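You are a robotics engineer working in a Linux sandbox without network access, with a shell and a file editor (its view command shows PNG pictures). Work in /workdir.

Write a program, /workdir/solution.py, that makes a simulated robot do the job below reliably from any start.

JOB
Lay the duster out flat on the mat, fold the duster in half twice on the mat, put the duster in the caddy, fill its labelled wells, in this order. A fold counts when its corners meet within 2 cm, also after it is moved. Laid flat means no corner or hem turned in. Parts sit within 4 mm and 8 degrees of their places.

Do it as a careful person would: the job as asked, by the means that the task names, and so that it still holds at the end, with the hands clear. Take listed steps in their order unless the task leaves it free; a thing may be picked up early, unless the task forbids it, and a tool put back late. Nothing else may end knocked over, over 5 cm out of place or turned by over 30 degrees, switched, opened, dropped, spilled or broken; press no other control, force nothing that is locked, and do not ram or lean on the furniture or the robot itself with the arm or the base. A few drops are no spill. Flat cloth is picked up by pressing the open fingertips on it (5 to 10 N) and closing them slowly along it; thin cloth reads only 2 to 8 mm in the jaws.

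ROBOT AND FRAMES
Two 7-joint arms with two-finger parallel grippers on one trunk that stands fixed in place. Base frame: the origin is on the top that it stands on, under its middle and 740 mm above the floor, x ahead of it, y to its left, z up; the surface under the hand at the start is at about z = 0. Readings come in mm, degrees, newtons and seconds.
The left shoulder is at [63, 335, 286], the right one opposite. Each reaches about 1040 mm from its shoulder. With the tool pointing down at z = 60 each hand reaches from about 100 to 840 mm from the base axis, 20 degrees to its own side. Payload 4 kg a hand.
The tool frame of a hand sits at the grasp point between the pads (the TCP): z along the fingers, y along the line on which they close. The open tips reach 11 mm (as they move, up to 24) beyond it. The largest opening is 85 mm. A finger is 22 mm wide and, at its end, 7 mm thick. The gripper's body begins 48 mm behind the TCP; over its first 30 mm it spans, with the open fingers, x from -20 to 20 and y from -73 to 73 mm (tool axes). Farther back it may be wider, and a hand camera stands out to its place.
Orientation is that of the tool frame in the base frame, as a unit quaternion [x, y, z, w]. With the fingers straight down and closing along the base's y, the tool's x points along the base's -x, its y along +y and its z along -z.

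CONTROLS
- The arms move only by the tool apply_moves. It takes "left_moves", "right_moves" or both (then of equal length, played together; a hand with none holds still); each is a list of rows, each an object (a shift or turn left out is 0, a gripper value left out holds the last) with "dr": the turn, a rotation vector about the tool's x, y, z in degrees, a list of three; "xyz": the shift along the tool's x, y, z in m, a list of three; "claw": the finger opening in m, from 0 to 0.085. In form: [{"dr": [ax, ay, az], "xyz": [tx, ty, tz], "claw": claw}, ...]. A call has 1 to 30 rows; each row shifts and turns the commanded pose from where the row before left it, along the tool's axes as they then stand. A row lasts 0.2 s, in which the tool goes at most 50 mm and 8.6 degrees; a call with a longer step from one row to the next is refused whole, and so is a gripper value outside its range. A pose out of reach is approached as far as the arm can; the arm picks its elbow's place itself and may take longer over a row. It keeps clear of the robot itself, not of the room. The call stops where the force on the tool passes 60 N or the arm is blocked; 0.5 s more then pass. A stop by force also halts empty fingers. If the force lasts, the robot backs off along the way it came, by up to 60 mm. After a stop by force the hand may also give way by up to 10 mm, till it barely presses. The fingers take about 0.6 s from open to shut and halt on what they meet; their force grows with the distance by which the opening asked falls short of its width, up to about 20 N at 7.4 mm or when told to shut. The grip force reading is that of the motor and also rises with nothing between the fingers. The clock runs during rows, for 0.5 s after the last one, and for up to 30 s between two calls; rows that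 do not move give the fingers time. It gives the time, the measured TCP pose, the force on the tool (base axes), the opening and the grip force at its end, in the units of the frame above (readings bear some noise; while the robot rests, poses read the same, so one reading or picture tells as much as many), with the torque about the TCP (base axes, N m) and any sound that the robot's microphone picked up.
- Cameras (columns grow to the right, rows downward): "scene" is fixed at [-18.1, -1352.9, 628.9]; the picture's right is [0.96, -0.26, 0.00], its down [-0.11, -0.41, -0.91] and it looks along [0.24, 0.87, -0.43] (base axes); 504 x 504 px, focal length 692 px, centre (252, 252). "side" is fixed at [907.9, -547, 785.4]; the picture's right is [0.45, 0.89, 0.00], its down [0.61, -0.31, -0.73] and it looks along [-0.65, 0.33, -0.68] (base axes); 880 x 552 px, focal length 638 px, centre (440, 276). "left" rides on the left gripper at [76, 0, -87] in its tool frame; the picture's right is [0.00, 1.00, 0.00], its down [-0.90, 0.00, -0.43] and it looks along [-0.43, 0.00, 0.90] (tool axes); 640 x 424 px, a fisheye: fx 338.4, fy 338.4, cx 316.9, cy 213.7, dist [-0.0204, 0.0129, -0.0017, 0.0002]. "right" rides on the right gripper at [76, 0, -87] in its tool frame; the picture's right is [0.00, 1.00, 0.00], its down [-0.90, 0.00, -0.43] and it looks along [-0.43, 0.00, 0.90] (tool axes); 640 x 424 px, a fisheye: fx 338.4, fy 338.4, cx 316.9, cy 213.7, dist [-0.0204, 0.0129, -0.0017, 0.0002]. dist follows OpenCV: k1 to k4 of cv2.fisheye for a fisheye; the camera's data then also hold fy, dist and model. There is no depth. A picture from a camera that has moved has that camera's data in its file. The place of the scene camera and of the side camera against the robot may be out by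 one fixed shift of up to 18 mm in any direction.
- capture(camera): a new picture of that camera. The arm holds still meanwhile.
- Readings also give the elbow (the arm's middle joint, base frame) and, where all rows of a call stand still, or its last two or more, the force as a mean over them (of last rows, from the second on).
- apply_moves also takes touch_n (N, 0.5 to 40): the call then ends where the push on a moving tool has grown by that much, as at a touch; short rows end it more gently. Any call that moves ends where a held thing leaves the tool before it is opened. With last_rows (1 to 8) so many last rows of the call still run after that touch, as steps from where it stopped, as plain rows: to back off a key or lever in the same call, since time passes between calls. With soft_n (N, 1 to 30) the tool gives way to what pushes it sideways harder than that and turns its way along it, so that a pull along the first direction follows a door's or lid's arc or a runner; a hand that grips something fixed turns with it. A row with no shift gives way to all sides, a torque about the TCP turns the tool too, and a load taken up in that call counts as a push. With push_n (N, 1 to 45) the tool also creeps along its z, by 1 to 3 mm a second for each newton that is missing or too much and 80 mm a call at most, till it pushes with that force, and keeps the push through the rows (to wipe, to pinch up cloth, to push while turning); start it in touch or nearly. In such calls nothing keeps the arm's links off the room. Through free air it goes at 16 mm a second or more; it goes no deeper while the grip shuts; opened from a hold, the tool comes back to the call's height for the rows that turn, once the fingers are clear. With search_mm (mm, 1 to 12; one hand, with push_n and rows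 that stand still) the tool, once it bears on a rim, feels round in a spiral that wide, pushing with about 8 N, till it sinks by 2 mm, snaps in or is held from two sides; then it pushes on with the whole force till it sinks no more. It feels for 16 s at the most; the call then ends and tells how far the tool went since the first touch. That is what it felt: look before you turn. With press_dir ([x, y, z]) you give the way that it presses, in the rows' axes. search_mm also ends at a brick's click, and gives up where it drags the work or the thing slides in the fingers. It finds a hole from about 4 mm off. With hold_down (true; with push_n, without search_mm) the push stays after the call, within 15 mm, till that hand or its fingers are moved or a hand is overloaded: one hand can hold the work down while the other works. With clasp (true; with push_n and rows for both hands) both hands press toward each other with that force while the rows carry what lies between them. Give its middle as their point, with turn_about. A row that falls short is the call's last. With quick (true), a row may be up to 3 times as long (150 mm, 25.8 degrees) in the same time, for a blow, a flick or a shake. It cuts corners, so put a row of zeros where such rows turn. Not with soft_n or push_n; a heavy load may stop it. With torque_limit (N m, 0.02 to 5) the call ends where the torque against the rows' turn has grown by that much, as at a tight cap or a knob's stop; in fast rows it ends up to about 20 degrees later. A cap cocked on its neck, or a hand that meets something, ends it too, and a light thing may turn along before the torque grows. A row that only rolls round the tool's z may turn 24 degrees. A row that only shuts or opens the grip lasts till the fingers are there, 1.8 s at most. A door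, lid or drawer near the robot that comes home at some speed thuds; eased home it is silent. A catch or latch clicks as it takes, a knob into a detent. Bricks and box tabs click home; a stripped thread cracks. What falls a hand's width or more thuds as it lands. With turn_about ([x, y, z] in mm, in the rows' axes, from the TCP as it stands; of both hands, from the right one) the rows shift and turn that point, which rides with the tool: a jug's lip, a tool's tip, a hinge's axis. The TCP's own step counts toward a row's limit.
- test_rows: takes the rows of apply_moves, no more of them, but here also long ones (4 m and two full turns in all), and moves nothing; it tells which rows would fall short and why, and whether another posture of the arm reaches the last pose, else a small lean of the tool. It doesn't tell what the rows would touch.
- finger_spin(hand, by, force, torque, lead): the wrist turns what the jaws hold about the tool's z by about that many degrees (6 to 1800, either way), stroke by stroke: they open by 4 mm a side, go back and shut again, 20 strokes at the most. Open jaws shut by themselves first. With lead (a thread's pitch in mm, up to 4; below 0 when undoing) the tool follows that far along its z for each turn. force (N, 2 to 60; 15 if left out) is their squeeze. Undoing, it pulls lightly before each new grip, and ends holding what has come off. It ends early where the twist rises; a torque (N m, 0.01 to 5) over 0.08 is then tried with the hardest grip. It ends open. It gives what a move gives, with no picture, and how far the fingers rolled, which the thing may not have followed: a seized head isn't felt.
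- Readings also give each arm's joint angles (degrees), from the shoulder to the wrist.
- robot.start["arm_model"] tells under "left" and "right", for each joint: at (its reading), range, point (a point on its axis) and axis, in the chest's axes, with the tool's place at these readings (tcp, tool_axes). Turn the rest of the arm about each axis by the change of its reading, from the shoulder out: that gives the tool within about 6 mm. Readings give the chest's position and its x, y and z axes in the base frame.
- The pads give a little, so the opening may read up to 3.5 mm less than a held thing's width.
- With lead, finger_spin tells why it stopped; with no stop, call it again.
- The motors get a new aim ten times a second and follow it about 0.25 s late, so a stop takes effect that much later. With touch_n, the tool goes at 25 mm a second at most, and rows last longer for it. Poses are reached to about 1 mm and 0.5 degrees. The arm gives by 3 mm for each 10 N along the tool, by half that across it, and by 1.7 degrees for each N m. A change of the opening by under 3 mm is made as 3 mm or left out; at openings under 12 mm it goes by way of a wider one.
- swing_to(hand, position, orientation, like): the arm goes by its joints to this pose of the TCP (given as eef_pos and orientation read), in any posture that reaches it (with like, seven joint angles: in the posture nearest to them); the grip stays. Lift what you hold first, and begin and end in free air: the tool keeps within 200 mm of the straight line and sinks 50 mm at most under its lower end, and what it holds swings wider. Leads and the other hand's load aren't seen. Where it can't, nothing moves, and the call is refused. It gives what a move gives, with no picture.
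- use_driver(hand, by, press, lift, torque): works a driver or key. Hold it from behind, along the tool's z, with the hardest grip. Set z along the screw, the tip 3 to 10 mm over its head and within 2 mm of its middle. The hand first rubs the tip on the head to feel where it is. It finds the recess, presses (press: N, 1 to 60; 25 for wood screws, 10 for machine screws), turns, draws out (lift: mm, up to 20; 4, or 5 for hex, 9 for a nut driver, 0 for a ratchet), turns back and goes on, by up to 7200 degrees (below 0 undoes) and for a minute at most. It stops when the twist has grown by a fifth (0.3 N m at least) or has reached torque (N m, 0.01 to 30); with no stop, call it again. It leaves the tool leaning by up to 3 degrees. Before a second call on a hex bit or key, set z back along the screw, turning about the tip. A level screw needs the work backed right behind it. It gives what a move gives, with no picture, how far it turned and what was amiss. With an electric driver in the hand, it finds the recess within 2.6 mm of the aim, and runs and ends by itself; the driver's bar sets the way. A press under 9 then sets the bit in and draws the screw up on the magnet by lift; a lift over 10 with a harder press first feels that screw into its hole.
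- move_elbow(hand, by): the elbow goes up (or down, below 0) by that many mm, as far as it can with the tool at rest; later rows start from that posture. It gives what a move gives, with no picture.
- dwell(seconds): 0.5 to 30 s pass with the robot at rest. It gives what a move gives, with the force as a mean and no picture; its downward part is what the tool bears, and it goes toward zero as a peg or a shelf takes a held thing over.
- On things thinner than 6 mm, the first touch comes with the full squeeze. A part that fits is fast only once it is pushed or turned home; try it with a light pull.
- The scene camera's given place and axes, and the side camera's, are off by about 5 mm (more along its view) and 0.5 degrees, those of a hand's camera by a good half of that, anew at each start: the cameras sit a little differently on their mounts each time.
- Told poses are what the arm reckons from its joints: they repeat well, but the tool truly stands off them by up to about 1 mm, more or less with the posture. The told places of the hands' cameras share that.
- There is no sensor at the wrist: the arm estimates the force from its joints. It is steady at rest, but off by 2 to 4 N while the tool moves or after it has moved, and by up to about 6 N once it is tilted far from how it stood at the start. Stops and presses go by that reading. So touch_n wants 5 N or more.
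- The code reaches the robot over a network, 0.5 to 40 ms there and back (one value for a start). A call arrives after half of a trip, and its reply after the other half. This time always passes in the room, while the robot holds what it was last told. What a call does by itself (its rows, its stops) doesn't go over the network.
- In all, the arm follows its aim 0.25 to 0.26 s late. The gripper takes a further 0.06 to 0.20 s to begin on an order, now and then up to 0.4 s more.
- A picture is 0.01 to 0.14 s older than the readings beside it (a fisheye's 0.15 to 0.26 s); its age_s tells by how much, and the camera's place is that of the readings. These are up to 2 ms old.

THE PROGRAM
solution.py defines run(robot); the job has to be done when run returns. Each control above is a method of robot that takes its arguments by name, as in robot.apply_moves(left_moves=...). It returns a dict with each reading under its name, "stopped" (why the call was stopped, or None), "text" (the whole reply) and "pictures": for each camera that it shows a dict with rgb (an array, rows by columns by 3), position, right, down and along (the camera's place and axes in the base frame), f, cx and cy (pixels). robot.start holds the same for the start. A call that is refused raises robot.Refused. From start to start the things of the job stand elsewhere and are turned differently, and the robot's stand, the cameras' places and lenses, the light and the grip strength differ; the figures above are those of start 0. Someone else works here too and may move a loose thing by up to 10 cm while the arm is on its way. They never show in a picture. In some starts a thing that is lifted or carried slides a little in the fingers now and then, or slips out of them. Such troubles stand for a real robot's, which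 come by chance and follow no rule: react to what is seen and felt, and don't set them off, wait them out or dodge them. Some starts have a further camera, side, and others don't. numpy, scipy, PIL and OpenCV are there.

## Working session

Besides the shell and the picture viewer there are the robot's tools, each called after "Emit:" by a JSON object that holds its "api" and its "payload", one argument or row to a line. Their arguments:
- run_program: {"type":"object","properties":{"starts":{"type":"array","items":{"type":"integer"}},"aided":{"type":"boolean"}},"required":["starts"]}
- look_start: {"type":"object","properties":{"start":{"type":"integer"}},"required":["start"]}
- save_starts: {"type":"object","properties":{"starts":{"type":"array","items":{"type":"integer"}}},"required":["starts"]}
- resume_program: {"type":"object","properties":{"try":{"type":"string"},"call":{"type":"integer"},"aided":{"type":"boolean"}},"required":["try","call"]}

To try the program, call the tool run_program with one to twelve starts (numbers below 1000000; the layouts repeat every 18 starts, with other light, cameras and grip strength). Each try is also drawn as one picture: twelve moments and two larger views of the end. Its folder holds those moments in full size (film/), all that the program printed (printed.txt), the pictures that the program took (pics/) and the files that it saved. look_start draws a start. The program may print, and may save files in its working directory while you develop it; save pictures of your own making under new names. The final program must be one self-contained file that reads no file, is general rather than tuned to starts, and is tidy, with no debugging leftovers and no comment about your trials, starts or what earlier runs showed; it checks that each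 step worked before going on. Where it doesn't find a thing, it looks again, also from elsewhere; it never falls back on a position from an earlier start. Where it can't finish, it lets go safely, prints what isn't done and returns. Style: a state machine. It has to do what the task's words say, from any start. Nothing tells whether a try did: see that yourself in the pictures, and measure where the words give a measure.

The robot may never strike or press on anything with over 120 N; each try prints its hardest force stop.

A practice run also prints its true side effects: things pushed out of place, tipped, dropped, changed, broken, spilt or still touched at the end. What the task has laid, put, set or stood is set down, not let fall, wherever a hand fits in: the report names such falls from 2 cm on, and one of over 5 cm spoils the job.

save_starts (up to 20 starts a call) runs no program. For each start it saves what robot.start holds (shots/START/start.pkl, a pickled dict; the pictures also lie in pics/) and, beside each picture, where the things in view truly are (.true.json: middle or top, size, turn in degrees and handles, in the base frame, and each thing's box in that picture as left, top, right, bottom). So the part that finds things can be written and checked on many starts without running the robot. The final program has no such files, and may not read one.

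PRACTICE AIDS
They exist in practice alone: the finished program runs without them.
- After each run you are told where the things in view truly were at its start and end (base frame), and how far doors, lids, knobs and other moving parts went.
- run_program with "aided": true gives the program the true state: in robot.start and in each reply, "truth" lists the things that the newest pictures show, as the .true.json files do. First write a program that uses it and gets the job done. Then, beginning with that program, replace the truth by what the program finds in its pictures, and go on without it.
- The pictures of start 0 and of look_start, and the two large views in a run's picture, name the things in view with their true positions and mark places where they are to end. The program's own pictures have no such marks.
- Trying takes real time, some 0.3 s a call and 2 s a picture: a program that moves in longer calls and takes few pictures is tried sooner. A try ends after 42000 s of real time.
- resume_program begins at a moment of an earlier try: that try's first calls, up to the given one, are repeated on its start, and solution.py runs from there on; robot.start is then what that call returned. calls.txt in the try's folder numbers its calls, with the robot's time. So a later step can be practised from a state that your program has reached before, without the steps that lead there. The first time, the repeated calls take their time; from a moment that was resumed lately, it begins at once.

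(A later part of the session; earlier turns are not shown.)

```bash
cd /workdir; cat src/p4_cloth.py; cat src/p6_states.py
```

```text
# ---------------------------------------------------------------- the duster

class Shape:
    """The duster's outline from above, with the four-sided figure that fits it best."""

    def __init__(self, area, outline):
        self.area, self.outline = area, outline
        self.corners = corners_of(fit_sides(outline, 45))
        self.middle = self.corners.mean(0)
        self.sides = np.linalg.norm(np.roll(self.corners, -1, 0) - self.corners, axis=1)
        self.missing = np.array([np.linalg.norm((outline - c)[:, :2], axis=1).min() for c in self.corners])

    def measures(self, length, width, tolerance):
        """Whether it is a whole rectangle of this size along u and v."""
        return (np.abs(self.sides - [length, width] * 2).max() < tolerance
                and self.area > 0.9 * length * width)


def cloth_mask(plan):
    mask = tidy(is_cloth(plan.rgb), 3)
    return cv2.morphologyEx(mask.astype(np.uint8), cv2.MORPH_CLOSE, np.ones((5, 5), np.uint8)) > 0


def find_cloth(view, middle, reach, z):
    """The shape of the duster, lying at about height z, or None."""
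    plan = Plan(view, middle, reach, z)
    patches = plan.outlines(cloth_mask(plan))
    return Shape(*patches[0]) if patches and patches[0][0] > 6000 else None


def cloth_tip(view, middle, reach, z, heading):
    """The point of the duster near a place that lies farthest toward a heading, or None."""
    plan = Plan(view, middle, reach, z, 0.7)
    patches = [points for area, points in plan.outlines(cloth_mask(plan)) if area > 200]
    if not patches:
        return None
    points = np.vstack(patches)
    tip = points[np.argmax(points @ along(heading))]
    return tip if np.abs(tip - middle)[:2].max() < reach - 3 else None


def across(roll, lean_u, lean_v=0.0):
    """Jaws closing along u and the camera toward +v, then leant toward +u and +v and rolled."""
    return tip_over(90, lean_v) * down(90, lean_u, 0) * Rotation.from_euler("z", -roll, degrees=True)


# The second fold turns the strip's end over like a page.  Each entry gives the fingertips' distance
# along u from the fold, their height, and the arguments of across.
PAGE = {
    "right": [(135, 45, 5, 50, 0), (105, 75, 15, 42, -5), (60, 105, 32, 18, -10), (0, 120, 40, -15, -10),
              (-65, 98, 30, -38, -8), (-112, 55, 20, -45, -5), (-143, 15, 12, -45, 0)],
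    "left": [(135, 45, 0, -10, 0), (105, 70, 0, -12, 0), (62, 100, 0, -10, 0), (10, 115, 0, -5, 0),
             (-55, 95, 0, -5, 0), (-106, 55, 0, -5, 0), (-143, 15, 0, -5, 0)],
}
PAGE_V = {"right": 18.0, "left": 132.0}        # each hand's distance from the hems


def page_poses(corner, first, last):
    """Both hands' poses on a part of the way over, given the hems' corner that lies still."""
    return {hand: [by_tips([corner[0] + CLOTH / 2 + u, corner[1] + PAGE_V[hand], z], across(*angles))
                   for u, z, *angles in PAGE[hand][first:last]] for hand in HANDS}


def side_by_side(middle, heading, distance, left, right):
    """Poses for the two hands' fingertips on a level line, the right one toward the heading."""
    half = along(heading) * distance / 2
    return by_tips(middle - half, left), by_tips(middle + half, right)


def both(pairs):
    """Pairs of poses as the arguments of a move."""
    return dict(zip(HANDS, map(list, zip(*pairs))))
# ---------------------------------------------------------------- the job

MOST_STEPS = 150
MOST_TROUBLES = 14


class Job(Porter):
    """The state machine.  Each state does one step, checks it and names the next state."""

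    def run(self, state="survey"):
        troubles = 0
        for _ in range(MOST_STEPS):
            try:
                state = getattr(self, state)()
            except Trouble as trouble:
                print(f"{state}: {trouble}")
                troubles += 1
                state = "recover"
            if state == "done" or troubles > MOST_TROUBLES:
                break

    def survey(self):
        """Find the caddy, the mat and the items."""
        pictures = self.first_look()
        pictures.append(self.find_frame(pictures[-1]))
        self.arms.raise_elbow("left", 20)
        self.find_items([self.view(pictures[2]), self.view(pictures[-1])])
        return "choose"

    def choose(self):
        """Name the step that is due."""
        if self.to_park():
            return "park"
        if len(self.filled) == len(ITEMS):
            return "done"
        return ("spread", "fold_once", "fold_twice", "put_in", "fill")[self.stage]

    def recover(self):
        """Put down what the hands hold, take them up, and look where everything is."""
        arms = self.arms
        if self.stage != STOWED and not self.to_park():
            return "done"
        if 8 < arms.gap("right") and arms.now["right_grip_force"] > 8:
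            arms.go(right=(at(arms.place("right"), 20), None), step=5, touch_n=10)
        arms.go(right=(None, None, min(85, arms.gap("right") + 20)), rest=1)
        arms.go(right=(at(arms.place("right"), max(HOVER + 30, arms.place("right")[2])), None), slack=60)
        views = [self.view_from(by_camera([420, 150, 360], down(-60, 5))), self.view_from(self.overhead([220, 60], 470))]
        self.check_caddy(views[1])
        self.find_items(views)
        return "choose"

    # ---- the items

    def to_park(self):
        """The items that have to be stood somewhere else first."""
        return [name for name, (foot, axis) in self.places.items() if name not in self.filled
                and (axis[2] < 0.7 or foot[2] > 8 or in_the_way(foot) and self.stage != STOWED)]

    def park(self):
        """Stand one item that has fallen, or is in the duster's way, on a free place."""
        waiting = sorted(self.to_park(), key=lambda name: -self.places[name][0][1])
        for least, name in itertools.product((12, 1), waiting):
            grasp = self.grasp_pose(name, least)
            if grasp:
                if self.sight(name, grasp):
                    self.stand_down(name, self.take(name, self.grasp_pose(name, least) or grasp))
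                return "choose"
        raise Trouble(f"the {waiting[0]} cannot be reached")

    def fill(self):
        """Stand the next item in its well."""
        name = next(name for name in Caddy.WELLS if name not in self.filled)
        grasp = self.grasp_pose(name, 3, for_well=True)
        for_well = grasp is not None
        grasp = grasp or self.grasp_pose(name, 1)
        if grasp is None:
            raise Trouble(f"the {name} cannot be reached")
        if self.sight(name, grasp):
            hold = self.take(name, self.grasp_pose(name, 1, for_well) or grasp)
            if not for_well:
                self.stand_down(name, hold)
            elif self.insert(name, hold):
                self.filled.append(name)
        return "choose"

    # ---- the duster

    def holding(self, *hands):
        for hand in hands:
            if self.arms.gap(hand) < 0.7:
                raise Trouble(f"the {hand} hand has no cloth")

    def tray_corners(self):
        """Look into the tray; give the duster's two corners on the mat's side in the tray's frame."""
        for _ in range(2):
            view = self.view_from(by_camera(self.caddy.place(-20, 30, 300), down(self.caddy.heading + 15, -12)))
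            if self.check_caddy(view):
                break
        caddy = self.caddy
        tips = [cloth_tip(view, caddy.place(-85, side * 85), 62, 8, caddy.heading + side * 135) for side in (1, -1)]
        if any(tip is None for tip in tips):
            raise Trouble("the duster's corners were not found")
        return [caddy.local(tip) for tip in tips]

    def spread(self):
        """Lift the duster out by two neighbouring corners and draw it down flat onto the mat."""
        arms = self.arms
        left, right = self.tray_corners()
        arms.raise_elbow("right", 20)
        caddy = self.caddy
        place = caddy.place(max(right[0] + 18, -92), max(right[1] + 22, -85), 8)
        rot = down(caddy.heading + 20, 10, caddy.heading)
        arms.move(right=[(*by_tips(place + UP * 60, rot, 24), 24), by_tips(place, rot, 24)])
        arms.pinch(["right"], 24, 7)
        self.holding("right")
        place = caddy.place(max(left[0] + 12, -93), min(left[1] - 15, 88), 8)
        rot = next((rot for rot in (down(caddy.heading, -lean) for lean in range(14, 36, 4))
                    if arms.reaches("left", (at(place, 100), rot))), down(caddy.heading, -34))
        arms.move(left=[(place + [-110, 50, 200], rot, 26), by_tips(place + UP * 60, rot, 26), by_tips(place, rot, 26)])
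        arms.pinch(["left"], 26, 7)
        self.holding(*HANDS)

        arms.shift(left=UP * 75, right=UP * 75, step=25)
        level = (arms.place("left") + arms.place("right"))[1] / 2
        arms.move(step=30, rest=5, **both([
            side_by_side([370, 0.7 * level + 15, 206], -90, 220, down(0, -22), down(20, 10, 0)),
            side_by_side([345, 0.3 * level + 50, 336], -90, 270, down(0, -26), down(22)),
            side_by_side([330, 75, 396], -90, 293, down(-10, 28, 175), down(25, 5, 90))]))
        self.holding(*HANDS)
        arms.move(step=25, **both([
            side_by_side([330, 75, 341], -90, 293, down(-10, 26, 175), down(25, 5, 90)),
            side_by_side([280, 72, 296], -90, 297, down(-10, 22, 175), down(28, 12, 100)),
            side_by_side([95, 65, 146], -90, 300, down(-15, 10, 180), down(35, 25, 100))]))
        self.holding(*HANDS)
        arms.move(step=20, **both([side_by_side([-62, 50, 12], -90, 295, down(-20, 5, 90), down(30, 15, 85))]))
        arms.jaws(left=35, right=35)
        arms.shift(left=[10, 10, 120], right=[10, -5, 120])
        self.shape = self.see_cloth([90, 45], 480)
        if not self.shape.measures(CLOTH, CLOTH, 20):
            raise Trouble("the duster does not lie flat")
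        self.stage = FLAT
        return "choose"

    def see_cloth(self, middle, height):
        """Take the left hand aside and look down on the duster."""
        view = self.view_from(self.overhead(middle, height), left=[([-70, 270, 300], down(0), 85)])
        for hand in HANDS:
            self.arms.raise_elbow(hand, 20)
        shape = find_cloth(view, at(middle, 0), 300, MAT_TOP + 3)
        if shape is None:
            raise Trouble("the duster was not found")
        return shape

    def fold_once(self):
        """Lift the duster by the ends of its middle line and lay the two halves down together."""
        arms, corners = self.arms, self.shape.corners
        ends = (corners[0] + corners[3]) / 2, (corners[1] + corners[2]) / 2
        middle, heading, distance = sum(ends) / 2, heading_of(ends[1] - ends[0]), span(*ends) - 56
        rot = down(heading)
        places = [middle + along(heading) * side * distance / 2 for side in (-1, 1)]
        arms.go(right=(at(places[1], 170), rot, 36), left=(at(places[0] + [15, 60, 0], 190), rot, 36))
        arms.go(**{hand: by_tips(at(place, 6), rot, 36) for hand, place in zip(HANDS, places)})
        arms.pinch(HANDS, 36)
        self.holding(*HANDS)

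        def line(*places):
            return both(side_by_side(place, 0, distance - 2, down(0), down(0)) for place in np.array(places, float))

        arms.move(step=25, rest=4, **line((100, middle[1], 100), (105, middle[1], 195)))
        self.holding(*HANDS)
        arms.move(step=20, **line((105, 15, 195), (105, 20, 170), (105, 60, 150), (105, 90, 120),
                                  (105, 150, 65), (105, 208, 12)))
        arms.jaws(left=36, right=36)
        arms.shift(left=UP * 90, right=UP * 90)
        self.shape = self.see_cloth([105, 135], 330)
        if not self.shape.measures(CLOTH, CLOTH / 2 - 6, 18):
            raise Trouble("the first fold is not even")
        self.stage = HALVED
        return "choose"

    def fold_twice(self):
        """Hold the strip's near end by both corners and turn it over onto the far end."""
        arms, corners = self.arms, self.shape.corners
        spine = at(corners[2], 0)
        outward = heading_of(corners[2] + corners[1] - corners[3] - corners[0])
        rot = down(88 + outward, 8, outward)
        place = spine - along(outward) * 8 - along(outward + 90) * 20
        arms.move(right=[([380, 90, 230], down(120, 25, 15)), (spine + [70, -72, 150], down(175, 50, 15))],
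                  left=[([60, 240, 230], down(40), 44), (*by_tips(place + [-30, 0, 110], rot, 44), 44)])
        arms.move(left=[by_tips(place + UP * 60, rot, 44), by_tips(place + UP * 12, rot, 44)])
        arms.pinch(["left"], 44, inward=-along(outward))
        self.holding("left")
        arms.go(left=by_tips(spine + [-44, -37, 118], down(88, 25, 215)), step=20)
        arms.go(right=(spine + [18, -72, 80], down(175, 50, 15), 80), step=20, rest=1)
        self.holding("left")
        tip = cloth_tip(self.view(), spine + [-14, -84, 0], 60, 6, 0)
        if tip is None:
            raise Trouble("the hanging corner was not found")
        rot = down(175, 50, 5)
        arms.move(right=[(at(tip + [22, 4, 0], 65), rot, 70), (at(tip + [-14, -4, 0], 33), rot)], step=15)
        arms.jaws(right=0)
        self.holding(*HANDS)

        corner = np.array([5.0, 67.0, 0.0])
        poses = page_poses(corner, 0, 1)
        arms.move(right=[([285, 105, 45], down(130, 50, 0)), *poses["right"]],
                  left=[by_tips([270, 200, 90], across(0, -22)), *poses["left"]], step=20)
        corner += [15, -8, 0]
        for first, last in ((1, 4), (4, 6)):
            arms.move(**page_poses(corner, first, last), step=20, rest=1)
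            self.holding(*HANDS)
            seen = cloth_tip(self.view(), corner, 45, 8, -140)
            corner = corner if seen is None else at(seen, 0)
        arms.move(**page_poses(corner, 6, 7), step=20)
        arms.jaws(left=24, right=20)
        arms.shift(left=[-48, 3, 8], right=[-45, 0, 18], step=15)
        arms.shift(left=[0, 30, 90], right=[0, -20, 50])
        self.shape = self.see_cloth([105, 135], 300)
        if not self.shape.measures(CLOTH / 2 - 4, CLOTH / 2 - 6, 18):
            raise Trouble("the second fold is not even")
        self.stage = QUARTERED
        return "choose"

    def put_in(self):
        """Take the folded duster by the middle of its fold and draw it into the tray."""
        arms, corners = self.arms, self.shape.corners
        self.check_caddy(self.view_from(self.overhead(self.caddy.place(-90, 130), 300)))
        caddy = self.caddy
        outward = heading_of(corners[2] - corners[1]) - 90
        place = at((corners[1] + corners[2]) / 2 - along(outward) * 8, 0)
        rot = down(outward + 90, 12, outward)
        arms.move(right=[(*by_tips(place + UP * 70, rot, 48), 48), by_tips(place + UP * 14, rot, 48)])
        arms.pinch(["right"], 48, inward=-along(outward))
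        self.holding("right")

        def over_tray(ahead, left, z, lean):
            return by_tips(caddy.place(ahead, left, z), down(caddy.heading + 90, lean, caddy.heading))

        side = np.clip(caddy.local(place)[1] * 0.33, -60, 60)
        turn = np.clip(heading_of(caddy.place(-190, side) - place) / 3, -15, 15)
        arms.move(right=[by_tips(at(arms.place("right") + along(turn * 2.2) * 54, 50), down(90 + turn, 15, turn)),
                         over_tray(-190, side, 70, 20), over_tray(-130, side / 12, 80, 25),
                         over_tray(-40, 0, 75, 25), over_tray(30, 0, 55, 25), over_tray(72, 0, 22, 25)], step=20)
        self.holding("right")
        arms.jaws(right=25)
        arms.shift(right=along(caddy.heading) * 15 + UP * 80)
        view = self.view_from(self.overhead(caddy.place(0, 40), 330))
        self.shape = find_cloth(view, caddy.middle, 250, 10)
        if self.shape is None or np.abs(caddy.local(self.shape.outline)[:, :2]).max() > Caddy.TRAY + 3:
            raise Trouble("the duster is not in the tray")
        self.stage = STOWED
        return "choose"


def run(robot):
    Job(robot).run()
```

```bash
cd /workdir; cat src/p5_job.py; cat src/harness.py; cat build.py; cat x2.py
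```

```text
# ---------------------------------------------------------------- looking round

HOVER = 155.0                                  # a TCP height at which a hand clears all the items
HEAPED, FLAT, HALVED, QUARTERED, STOWED = range(5)


class Bench:
    """What is known of the things on the bench, and the ways to look at them."""

    def __init__(self, robot):
        self.arms = Arms(robot)
        self.mount = np.zeros(6)
        self.white = np.ones(3)
        self.caddy = None
        self.places = {}            # each item's foot and axis
        self.filled = []            # the items that stand in their wells
        self.stage = HEAPED         # how far the duster has got
        self.shape = None           # the duster as last seen

    def view(self, picture=None):
        picture = picture or self.arms.robot.capture(camera="right")["pictures"]["right"]
        return View(picture, self.arms.frame, self.mount, self.white)

    def view_from(self, *poses, **others):
        """Take the right hand, open, through the poses and look."""
        self.arms.move(right=[(*pose, 85) for pose in poses], rest=1, slack=40, **others)
        self.arms.raise_elbow("right")
        return self.view()

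    def overhead(self, middle, height):
        """The pose from which the picture is centred on a place and the fingers hide little."""
        return by_camera(at(middle, height), down(90, -13))

    def ground(self, points):
        """The height of what a thing rests on at these places."""
        in_tray = np.abs(self.caddy.local(points)[..., :2]).max(-1) < Caddy.TRAY
        return np.where(in_tray, self.heap() - 8, np.where(self.caddy.distance(points) < 0, Caddy.TOP, 0.0))

    def heap(self):
        return {HEAPED: 56.0, STOWED: 22.0}.get(self.stage, 12.0)

    def first_look(self):
        """Find the caddy, learn from its wells how the camera sits, and give the pictures taken."""
        arms = self.arms
        aside = heading_of(arms.place("left") - arms.foot("left")) - 8
        parked = at(arms.foot("left") + along(aside) * 300, 330), down(aside)
        view, out = self.view(), heading_of(arms.place("right") - arms.foot("right"))
        for turn, reach in ((0, 560), (30, 500), (-25, 500), (15, 400)):
            if find_wells(view):
                break
            view = self.view_from((at(arms.foot("right") + along(out + turn) * reach, 300), down(out + turn)),
                                  left=[parked])
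        wells = find_wells(view)
        if not wells:
            raise Trouble("the caddy was not found")
        caddy = Caddy.through(wells)
        row = caddy.place(0, Caddy.ROW)
        out = heading_of(row - arms.foot("right"))
        ahead = out + wrap(caddy.heading - out, 180)
        pictures = [view.picture]
        for turn, height in ((-90, 150), (10, 300), (90, 150)):
            arms.go(right=(at(row, height), down(ahead + turn)), left=parked, rest=1)
            pictures.append(self.view().picture)
        self.mount, misfit = calibrate(pictures, arms.frame)
        wells = find_wells(self.view(pictures[-1]))
        if misfit > 0.8 or not wells:
            raise Trouble("the pictures of the wells do not agree")
        self.white = table_colour([self.view(picture) for picture in pictures[1:]], Caddy.through(wells))
        return pictures

    def find_frame(self, wells_picture):
        """Find the mat and work in its frame from now on; give the picture that showed it."""
        arms = self.arms
        caddy = Caddy.through(find_wells(self.view(wells_picture)))
        toward = heading_of(caddy.middle)
        for ahead, left, height in ((270, 60, 470), (230, 110, 520), (330, 20, 520)):
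            lookout = along(toward) * ahead + along(toward + 90) * left
            view = self.view_from(by_camera(at(lookout, height), down(toward + 90, -13)))
            mat = find_mat(view)
            if mat:
                toward = heading_of(caddy.middle - mat[0])
                arms.frame = Frame(mat[0], toward + wrap(mat[1] - toward, 90))
                self.caddy = Caddy.through(find_wells(self.view(wells_picture)))
                return view.picture
        raise Trouble("the mat was not found")

    def check_caddy(self, view):
        """Make sure from a view, or from others, where the caddy stands; True if it has not moved."""
        empty = [name for name in Caddy.WELLS if name not in self.filled]

        def in_place(view):
            wells = trace_wells(view, self.caddy)
            return sum(span(wells[name], self.caddy.well(name)) < 5 for name in empty if name in wells)

        for side in (None, 0, 70, -70):
            if side is not None:
                view = self.view_from(self.overhead(self.caddy.place(side - 30, 130), 320))
            wells = {name: place for name, place in find_wells(view, 2).items() if name in empty}
            found = Caddy.through(wells) if len(wells) > 1 else None
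            if in_place(view) >= min(2, len(empty)):
                self.caddy = found if len(wells) > 2 else self.caddy
                return True
            if found and abs(wrap(found.heading - self.caddy.heading)) < 45:
                for name in self.filled:
                    self.places[name] = at(found.well(name), Caddy.FLOOR), UP
                self.caddy = found
                return False
        raise Trouble("the caddy was not found")

    def find_items(self, views):
        """Find the items that are not in their wells, from more sides where the views leave doubt."""
        lookouts = [by_camera([470, 0, 340], down(10, 8)), by_camera([420, 150, 360], down(-60, 5)),
                    self.overhead([220, 60], 470), by_camera([560, 200, 330], down(20, 0)),
                    by_camera([330, -60, 330], down(70, 0))]
        missing = [name for name in ITEMS if name not in self.filled]
        for lookout in lookouts:
            views.append(self.view_from(lookout))
            for name in list(missing) if len(views) > 2 else ():
                standing, lying = (find(views[-3:], ITEMS[name], np.array([330.0, 80, 0]), 360, self.ground)
                                   for find in (find_standing, find_lying))
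                stands = standing[2] > (0.55 if name == "polish" else 0.85) * lying[2]
                foot, axis, score = standing if stands else lying
                if score > 0.33:
                    self.places[name] = foot, axis
                    missing.remove(name)
            if not missing:
                return
        raise Trouble(f"the {missing[0]} was not found")


# ---------------------------------------------------------------- moving the items

SPOTS = [np.array([u, v, 0.0]) for u in range(590, 220, -24) for v in range(-70, 330, 24)]


def in_the_way(foot):
    """Whether a thing at this place would hinder the work with the duster."""
    return foot[0] < 335 or foot[1] < 250


def upright_pose(hold, foot, camera):
    """The hand's pose in which an item, held so, stands on a place."""
    rot = down(camera, math.degrees(math.atan2(-hold[1][0], -hold[1][2])))
    return foot - rot.apply(hold[0]), rot


class Porter(Bench):
    """Takes the items with the right hand, carries them and stands them down.

    A hold is an item's foot and axis in the tool frame.
    """

    def posts(self, but):
        """The things that the hand has to keep clear of, as upright posts."""
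        posts = [(self.arms.foot("right"), 55, 340), (self.arms.frame.from_base([0, 0, 0]), 80, 900)]
        for name, (foot, axis) in self.places.items():
            item = ITEMS[name]
            if name != but and axis[2] > 0.7:
                posts.append((foot, item.width / 2, foot[2] + item.height + 2))
            elif name != but:
                posts += [(foot + axis * item.height * share, item.width / 2 + 4, foot[2] + item.width / 2)
                          for share in (0.1, 0.37, 0.63, 0.9)]
        return posts

    def room_at(self, pose, name, gap, hold=None):
        """How much room the right hand has at a pose, with the item in it if a hold is given."""
        hand = pose[0] + pose[1].apply(hand_points(round(gap)))
        load = [pose[0] + pose[1].apply(item_points(ITEMS[name], *hold))] if hold else []
        return min(room(np.vstack([hand, *load]), self.posts(name), self.caddy, self.heap()), hand[:, 2].min() + 14)

    def can_be_at(self, pose, name, least):
        """Whether the open hand has this much room at a pose, and gets there from above."""
        return (self.room_at(pose, name, ITEMS[name].width + 20) > least
                and all(self.arms.reaches("right", (place, pose[1])) for place in (pose[0], at(pose[0], HOVER))))

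    def grasps(self, name, for_well):
        """The ways to take an item, as (cost, pose)."""
        item, (foot, axis) = ITEMS[name], self.places[name]
        out = heading_of(foot - self.arms.foot("right"))
        if axis[2] > 0.7:
            best = self.caddy.heading + 20 if for_well else out
            return [(0.12 * lean + 0.02 * abs(wrap(out + turn - best)),
                     (foot + UP * item.grip, down(out + turn, lean)))
                    for lean in ((0,) if for_well else (0, 10, 20, 28, 36)) for turn in range(-135, 136, 15)]
        choices = []
        for lean, side in itertools.product(range(-24, 45, 8), (0, 180)):
            rot = down(heading_of(axis) + side, lean, heading_of(axis))
            middle = foot + axis * item.height * 0.5
            lowest = by_tips(at(middle, foot[2] - item.width / 2 + 4), rot, item.width)[0][2]
            back = max(0.0, (lowest - middle[2]) / -rot.apply(UP)[2])
            choices.append((0.2 * abs(lean - 28) + side / 30, (middle - rot.apply(UP) * back, rot)))
        return choices

    def grasp_pose(self, name, least, for_well=False):
        gap = ITEMS[name].width + 20
        choices = [(cost - min(self.room_at(pose, name, gap), 16), pose) for cost, pose in self.grasps(name, for_well)]
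        return next((pose for _, pose in sorted(choices, key=lambda choice: choice[0])
                     if self.can_be_at(pose, name, least)), None)

    def free_spots(self, name):
        """Places where an item can stand, the best first."""
        others = self.posts(name)
        here = self.arms.place("right")
        free = [spot for spot in SPOTS if self.caddy.distance(spot) > 62
                and all(span(spot, foot) > radius + 52 for foot, radius, _ in others)]
        if self.stage == STOWED:
            return sorted(free, key=lambda spot: span(spot, here))
        return sorted(free, key=lambda spot: span(spot, here) + 2000 if in_the_way(spot) else spot[1] - spot[0])

    def spot_pose(self, name, hold):
        """A pose in which the held item stands on a free place, or failing that lies there easy to take."""
        arms = self.arms
        start = arms.pose("right")
        camera = attitude(start[1])[0]
        turns = sorted(range(-180, 180, 15), key=abs)
        spots = self.free_spots(name)
        standing = (upright_pose(hold, spot, camera + turn) for spot in spots for turn in turns)
        headings = (heading_of(spots[0] - arms.foot("right")) + side for side in (100, -100, 130, -130))
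        yaws = [Rotation.from_euler("z", heading - heading_of(start[1].apply(hold[1])), degrees=True)
                for heading in headings]
        lying = ((at(spot, ITEMS[name].width / 2) - (yaw * start[1]).apply(hold[0] + hold[1] * 50), yaw * start[1])
                 for spot in spots if spot[1] < 280 for yaw in yaws)
        for pose in itertools.chain(standing, lying):
            if self.can_be_at(pose, name, 8) and self.room_at(pose, name, ITEMS[name].width, hold) > 12:
                way = arms.between("right", start, pose)
                if all(arms.reaches("right", way(share)) for share in (0.3, 0.55, 0.8)):
                    return pose
        raise Trouble(f"there is no free place for the {name}")

    def sight(self, name, grasp):
        """Look at an item from above the pose to take it in; True if it is where it was thought to be."""
        item, (foot, axis) = ITEMS[name], self.places[name]
        above = at(grasp[0], HOVER + foot[2]), grasp[1]
        aside = above[0] + at(grasp[1].apply([50, 0, 0]), 0), grasp[1]
        roomy = self.room_at(aside, name, 85) > 10 and self.arms.reaches("right", aside)
        find = find_standing if axis[2] > 0.7 else find_lying
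        middle = foot + axis * item.height / 2
        *place, score = find([self.view_from(aside if roomy else above)], item, middle, 110, self.ground)
        if score < 0.22:
            raise Trouble(f"the {name} is not where it was")
        self.places[name] = tuple(place)
        return span(place[0], foot) < 9 and place[1] @ axis > 0.98

    def take(self, name, pose):
        """Lower the hand round an item, grip it and give the hold."""
        arms, item = self.arms, ITEMS[name]
        arms.move(right=[(at(pose[0], HOVER + self.places[name][0][2]), pose[1], item.width + 20)])
        if arms.go(right=pose, step=10, touch_n=15):
            raise Trouble(f"the hand met something at the {name}")
        arms.go(right=pose)
        arms.go(right=(None, None, 0), rest=1)
        foot, axis = self.places[name]
        place, rot = arms.pose("right")
        flat = np.array([1, 0, 1])
        hold = rot.inv().apply(foot - place) * flat, unit(rot.inv().apply(axis) * flat)
        return self.check_hold(name, hold)[0]

    def check_hold(self, name, hold):
        """Look how the item sits in the fingers; give the hold, whether it is as it was, and the view."""
        if abs(self.arms.gap("right") - ITEMS[name].width) > 5:
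            raise Trouble(f"the {name} is not in the hand")
        view = self.view()
        seen = find_held(view, ITEMS[name], self.arms.pose("right"), hold)
        same = np.linalg.norm(seen[0] - hold[0]) < 4 and seen[1] @ hold[1] > math.cos(math.radians(4))
        return hold if same else seen, same, view

    def carry(self, name, hold, end):
        """Carry the held item to a little above a pose, as low as the things on the way allow."""
        arms, item = self.arms, ITEMS[name]
        start = arms.pose("right")
        base = max(start[0][2], end[0][2]) + 18
        bends = [np.array([u, v, 0.0]) for u in (230, 290, 360, 450) for v in (0, 120, 220, 290)]

        def length(bend):
            return span(start[0], bend) + span(bend, end[0])

        for lift, bend in itertools.product((0, 24, 60, 110), [None, *sorted(bends, key=length)[:9]]):
            way = [(at(place, base + lift), rot) for place, rot in (start, end)]
            if bend is not None:
                turned = arms.between("right", *way)(span(start[0], bend) / length(bend))[1]
                way.insert(1, (at(bend, base + lift), turned))
            least = min(10, *(self.room_at(pose, name, item.width, hold) - 1 for pose in (way[0], way[-1])))
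            if all(self.room_at(arms.between("right", *leg)(share), name, item.width, hold) > least
                   for leg in zip(way, way[1:]) for share in np.linspace(0, 1, 14)):
                break
        arms.move(right=[*way, (end[0] + UP * 18, end[1])], step=22, rest=1)

    def let_go(self, name):
        arms = self.arms
        arms.go(right=(None, None, ITEMS[name].width + 18), rest=1)
        arms.go(right=(at(arms.place("right"), HOVER), None), step=30)

    def stand_down(self, name, hold):
        """Stand the held item on a free place."""
        arms = self.arms
        pose = self.spot_pose(name, hold)
        self.carry(name, hold, pose)
        spot, upright = pose[0] + pose[1].apply(hold[0]), pose[1].apply(hold[1])[2] > 0.7
        for _ in range(3):
            hold, same, _ = self.check_hold(name, hold)
            if same or not upright:
                break
            pose = upright_pose(hold, spot, attitude(pose[1])[0])
            arms.move(right=[(arms.place("right") + UP * 8, None), (pose[0] + UP * 12, pose[1])], step=15, rest=1)
        arms.go(right=(pose[0] - UP, pose[1]), step=5, touch_n=12)
        place, rot = arms.pose("right")
        self.places[name] = place + rot.apply(hold[0]), UP if upright else rot.apply(hold[1])
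        self.let_go(name)

    def insert(self, name, hold):
        """Stand the held item in its well; False if it has slid in the fingers on the way."""
        arms, caddy, item = self.arms, self.caddy, ITEMS[name]
        beside = at(caddy.well(name) + along(caddy.heading + 90) * (50 + item.width / 2), 0)
        self.carry(name, hold, upright_pose(hold, beside, caddy.heading))
        hold, same, view = self.check_hold(name, hold)
        well = trace_disc(view, caddy.well(name), Caddy.WELLS[name][1])
        if not same or well is None:
            self.stand_down(name, hold)
            return False
        place, rot = upright_pose(hold, well, caddy.heading)
        arms.move(right=[(at(arms.place("right"), place[2] + 14), rot), (place + UP * 14, rot)], step=15, rest=1)
        hold, same, _ = self.check_hold(name, hold)
        if not same:
            self.stand_down(name, hold)
            return False
        for height in (7, 4):
            arms.go(right=(place + UP * height, rot))
        seated = place[2] - Caddy.TOP + Caddy.FLOOR
        for _ in range(2):
            arms.go(right=(at(place, seated - 2), rot), step=4, touch_n=8)
            if arms.place("right")[2] > seated + 8:
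                arms.call("apply_moves", right_moves=[{}] * 3, push_n=9, search_mm=5)
            if arms.place("right")[2] < seated + 8:
                self.places[name] = at(well, Caddy.FLOOR), UP
                self.let_go(name)
                return True
            arms.go(right=(place + UP * 5, rot))
        self.stand_down(name, self.check_hold(name, hold)[0])
        return False
import pickle, time, json, traceback
STATE=None
_log=open('log.txt','w')
def log(*a): print(*a,file=_log,flush=True)
np.set_printoptions(precision=1,suppress=True,linewidth=200)
_UV=Frame((110,-103,0),-45)
class Spy:
    def __init__(s,r): s.r=r; s.start=r.start; s.Refused=r.Refused; s.n=0; s.last=r.start; s.truth={}; s.note(r.start)
    def note(s,L):
        for t in L.get('truth') or []: s.truth[t['name']+('_top' if 'top' in t else '')]=t
    def __getattr__(s,name):
        def f(**kw):
            if time.time()-T0>LIMIT or s.n>900: raise SystemError('harness limit')
            try: L=getattr(s.r,name)(**kw)
            except s.r.Refused as e:
                log('REFUSED',name,e); raise
            s.n+=1; s.note(L)
            if name=='capture':
                log(f'#{s.n} capture',kw['camera'],_dust(L)); _items(L,s)
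                if False: json.dump(L['truth'],open(f'truth_{s.n:03d}.json','w'))
                return L
            if name=='test_rows': log(f'#{s.n} test',L['text'][:300]); return L
            s.last=L
            hs=[h for h in HANDS if h+'_moves' in kw or kw.get('hand')==h] or HANDS
            for h in hs:
                log(f"#{s.n} t={L['clock']:.1f} {name[:2]} {h[0]} {_UV.from_base(L[h+'_eef_pos'])} F={_UV.turn.inv().apply(L[h+'_wrist_force'])} gap={L[h+'_finger_gap']} J={np.round(L[h+'_joint angles']).astype(int)}",L['stopped'] or '')
            ex=[l for l in L['text'].split('\n') if not re.match(r'(clock|left_|right_|chest|truth)',l)]
            ex=' '.join(ex).strip()
            if ex: log('     >',ex[:400])
            d=_dust(L)
            if d and d!=getattr(s,'_d',None) : log('     ',d)
            s.__dict__['_d']=d
            return L
        if name.startswith('_'): raise AttributeError(name)
        return f
import re
def _items(L,s):
    seen=s.__dict__.setdefault('_i',{})
    for t in L.get('truth') or []:
        if any(k in t['name'] for k in('oil','polish','grease','brush')) or t['name']=='caddy' and 'centre' in t:
            now=(_UV.from_base(t['centre']),t.get('tilt',0)); was=seen.get(t['name'])
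            if was is None or np.abs(was[0]-now[0]).max()>2 or abs(was[1]-now[1])>2: log('      true',t['name'],now[0],'tilt',now[1]); seen[t['name']]=now
def _dust(L):
    for t in L.get('truth') or []:
        if t['name']=='duster':
            c=np.array(t['own_corners']);d=c[:,None]-c[None]
            return f"own {np.round(_UV.from_base(c)).astype(int).tolist()} D {np.linalg.norm(d[...,:2],axis=-1).max():.0f}/{np.linalg.norm(d,axis=-1).max():.0f} open {t['lies_open']} top {t['top_z']}"
    return ''
STOP=None; FIRST=None
def _wrap(name):
    f=globals()[name]
    def g(*a,**k):
        r=f(*a,**k)
        if name=='find_cloth' and r is not None: log('   cloth',np.round(r.corners[:,:2]).astype(int).tolist(),'sides',r.sides,'area',round(r.area/360**2,3),'miss',r.missing)
        elif name in('find_standing','find_lying'): log('  ',name[5:],a[1].width,r[0],round(heading_of(r[1])),round(r[2],2))
        elif name=='find_held': log('   held',a[1].width,r[0],'was',a[3][0],'tilt',round(math.degrees(math.atan2(r[1][0],-r[1][2])-math.atan2(a[3][1][0],-a[3][1][2])),1))
        elif name=='trace_disc':
            if sys._getframe(1).f_code.co_name not in('<dictcomp>','trace_wells'): log('   disc',a[1],r)
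        else: log('  ',name,r)
        return r
    globals()[name]=g
import sys
for _n in('find_cloth','cloth_tip','find_standing','find_lying','find_held','trace_disc','calibrate','find_mat'): _wrap(_n)
def _dump(job):
    d={k:v for k,v in job.__dict__.items() if k not in('arms',)}
    def pl(v): return ('obj',type(v).__name__,v.__dict__) if type(v).__name__ in('Caddy','Shape') else v
    return {k:pl(v) for k,v in d.items()},job.arms.frame.__dict__,job.model
def make(robot):
    robot=Spy(robot); state='survey'
    if STATE:
        state,n,(d,fr,model)=pickle.loads(STATE); robot.start.update(model); robot.n=n
    job=Job(robot); job.model={k:robot.start[k] for k in('arm_model','chest position')}
    if STATE:
        for k,v in d.items():
            if isinstance(v,tuple) and v and isinstance(v[0],str) and v[0]=='obj': o=object.__new__(globals()[v[1]]); o.__dict__=v[2]; v=o
            setattr(job,k,v)
        job.arms.frame.__dict__=fr
    for nm in [n for n in STATES if hasattr(job,n)]:
        def w(f=getattr(job,nm),nm=nm):
            log(f'== {nm} after call {robot.n} rt={time.time()-T0:.0f} cpu={time.process_time():.0f}')
            d=_dump(job); d=({k:v for k,v in d[0].items() if not callable(v) and k!='troubles'},)+d[1:]
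            pickle.dump((nm,robot.n,d),open(f'state_{robot.n:03d}_{nm}.pkl','wb'))
            if nm==STOP: return 'done'
            try: return f()
            except Trouble as t:
                log('!! TROUBLE',t)
                for c in ('side','right'):
                    if SNAP and c in CAMS: robot.capture(camera=c)
                raise
        setattr(job,nm,w)
    return job,FIRST or state
SNAP=False; LIMIT=1500; CAMS=['right']
STATES=['recover','survey','park','finish','smooth','respread','check','spread','fold_once','fold_twice','put_in','fill']
T0=time.time()
def run(robot):
    if 'side' in robot.start.get('pictures',{}) or STATE: CAMS.append('side')
    job,state=make(robot)
    try: job.run(state)
    except Trouble: pass
    except Exception: log(traceback.format_exc())
    log(f'== end rt={time.time()-T0:.0f}')
def resume(robot,n=None):
    CAMS.append('side'); job,state=make(robot); job.arms.robot.n=n or job.arms.robot.n; return job,job.arms
def guarded(f):
    def run(robot):
        try: f(robot)
        except Exception: log(traceback.format_exc())
    return run
import sys,glob,os,pickle,re
# usage: build.py final | dev [harness] [state.pkl]
parts=''.join(open(f).read().rstrip('\n')+'\n\n\n' for f in sorted(glob.glob('/workdir/src/p*.py'))).rstrip('\n')+'\n'
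open('/workdir/main.py','w').write(parts)
if sys.argv[1]=='final': out=parts
else:
    out=parts+'\n\n'+open('/workdir/src/harness.py').read()
    st=open(sys.argv[3],'rb').read() if len(sys.argv)>3 else None
    out+=f'\nSTATE={st!r}\n'
    if len(sys.argv)>2 and sys.argv[2]!='-': out+=open(sys.argv[2]).read()
open('/workdir/solution.py','w').write(out)
compile(out,'solution.py','exec')
@guarded
def run(robot):
    job,arms=resume(robot,71)
    arms.move(step=20, **both([side_by_side([-40, 52, 35], -90, 300, down(-20, 5, 90), down(30, 15, 85)),side_by_side([-62, 50, 7], -90, 302, down(-15), down(20,4,90))]))
    gaps=[0,12,18,24,30,36]
    kw={}
    for h,sg in(('left',1),('right',-1)):
        kw[h+'_moves']=[{}]*3+[{'claw':g/1000,'xyz':[0,sg*(g-g0)/2000,0]} for g0,g in zip(gaps,gaps[1:])]+[{}]*2
    arms.call('apply_moves',push_n=5,**kw)
    arms.shift(left=[10, 10, 120], right=[10, -5, 120])
    job.see_cloth([90, 45], 480)
```

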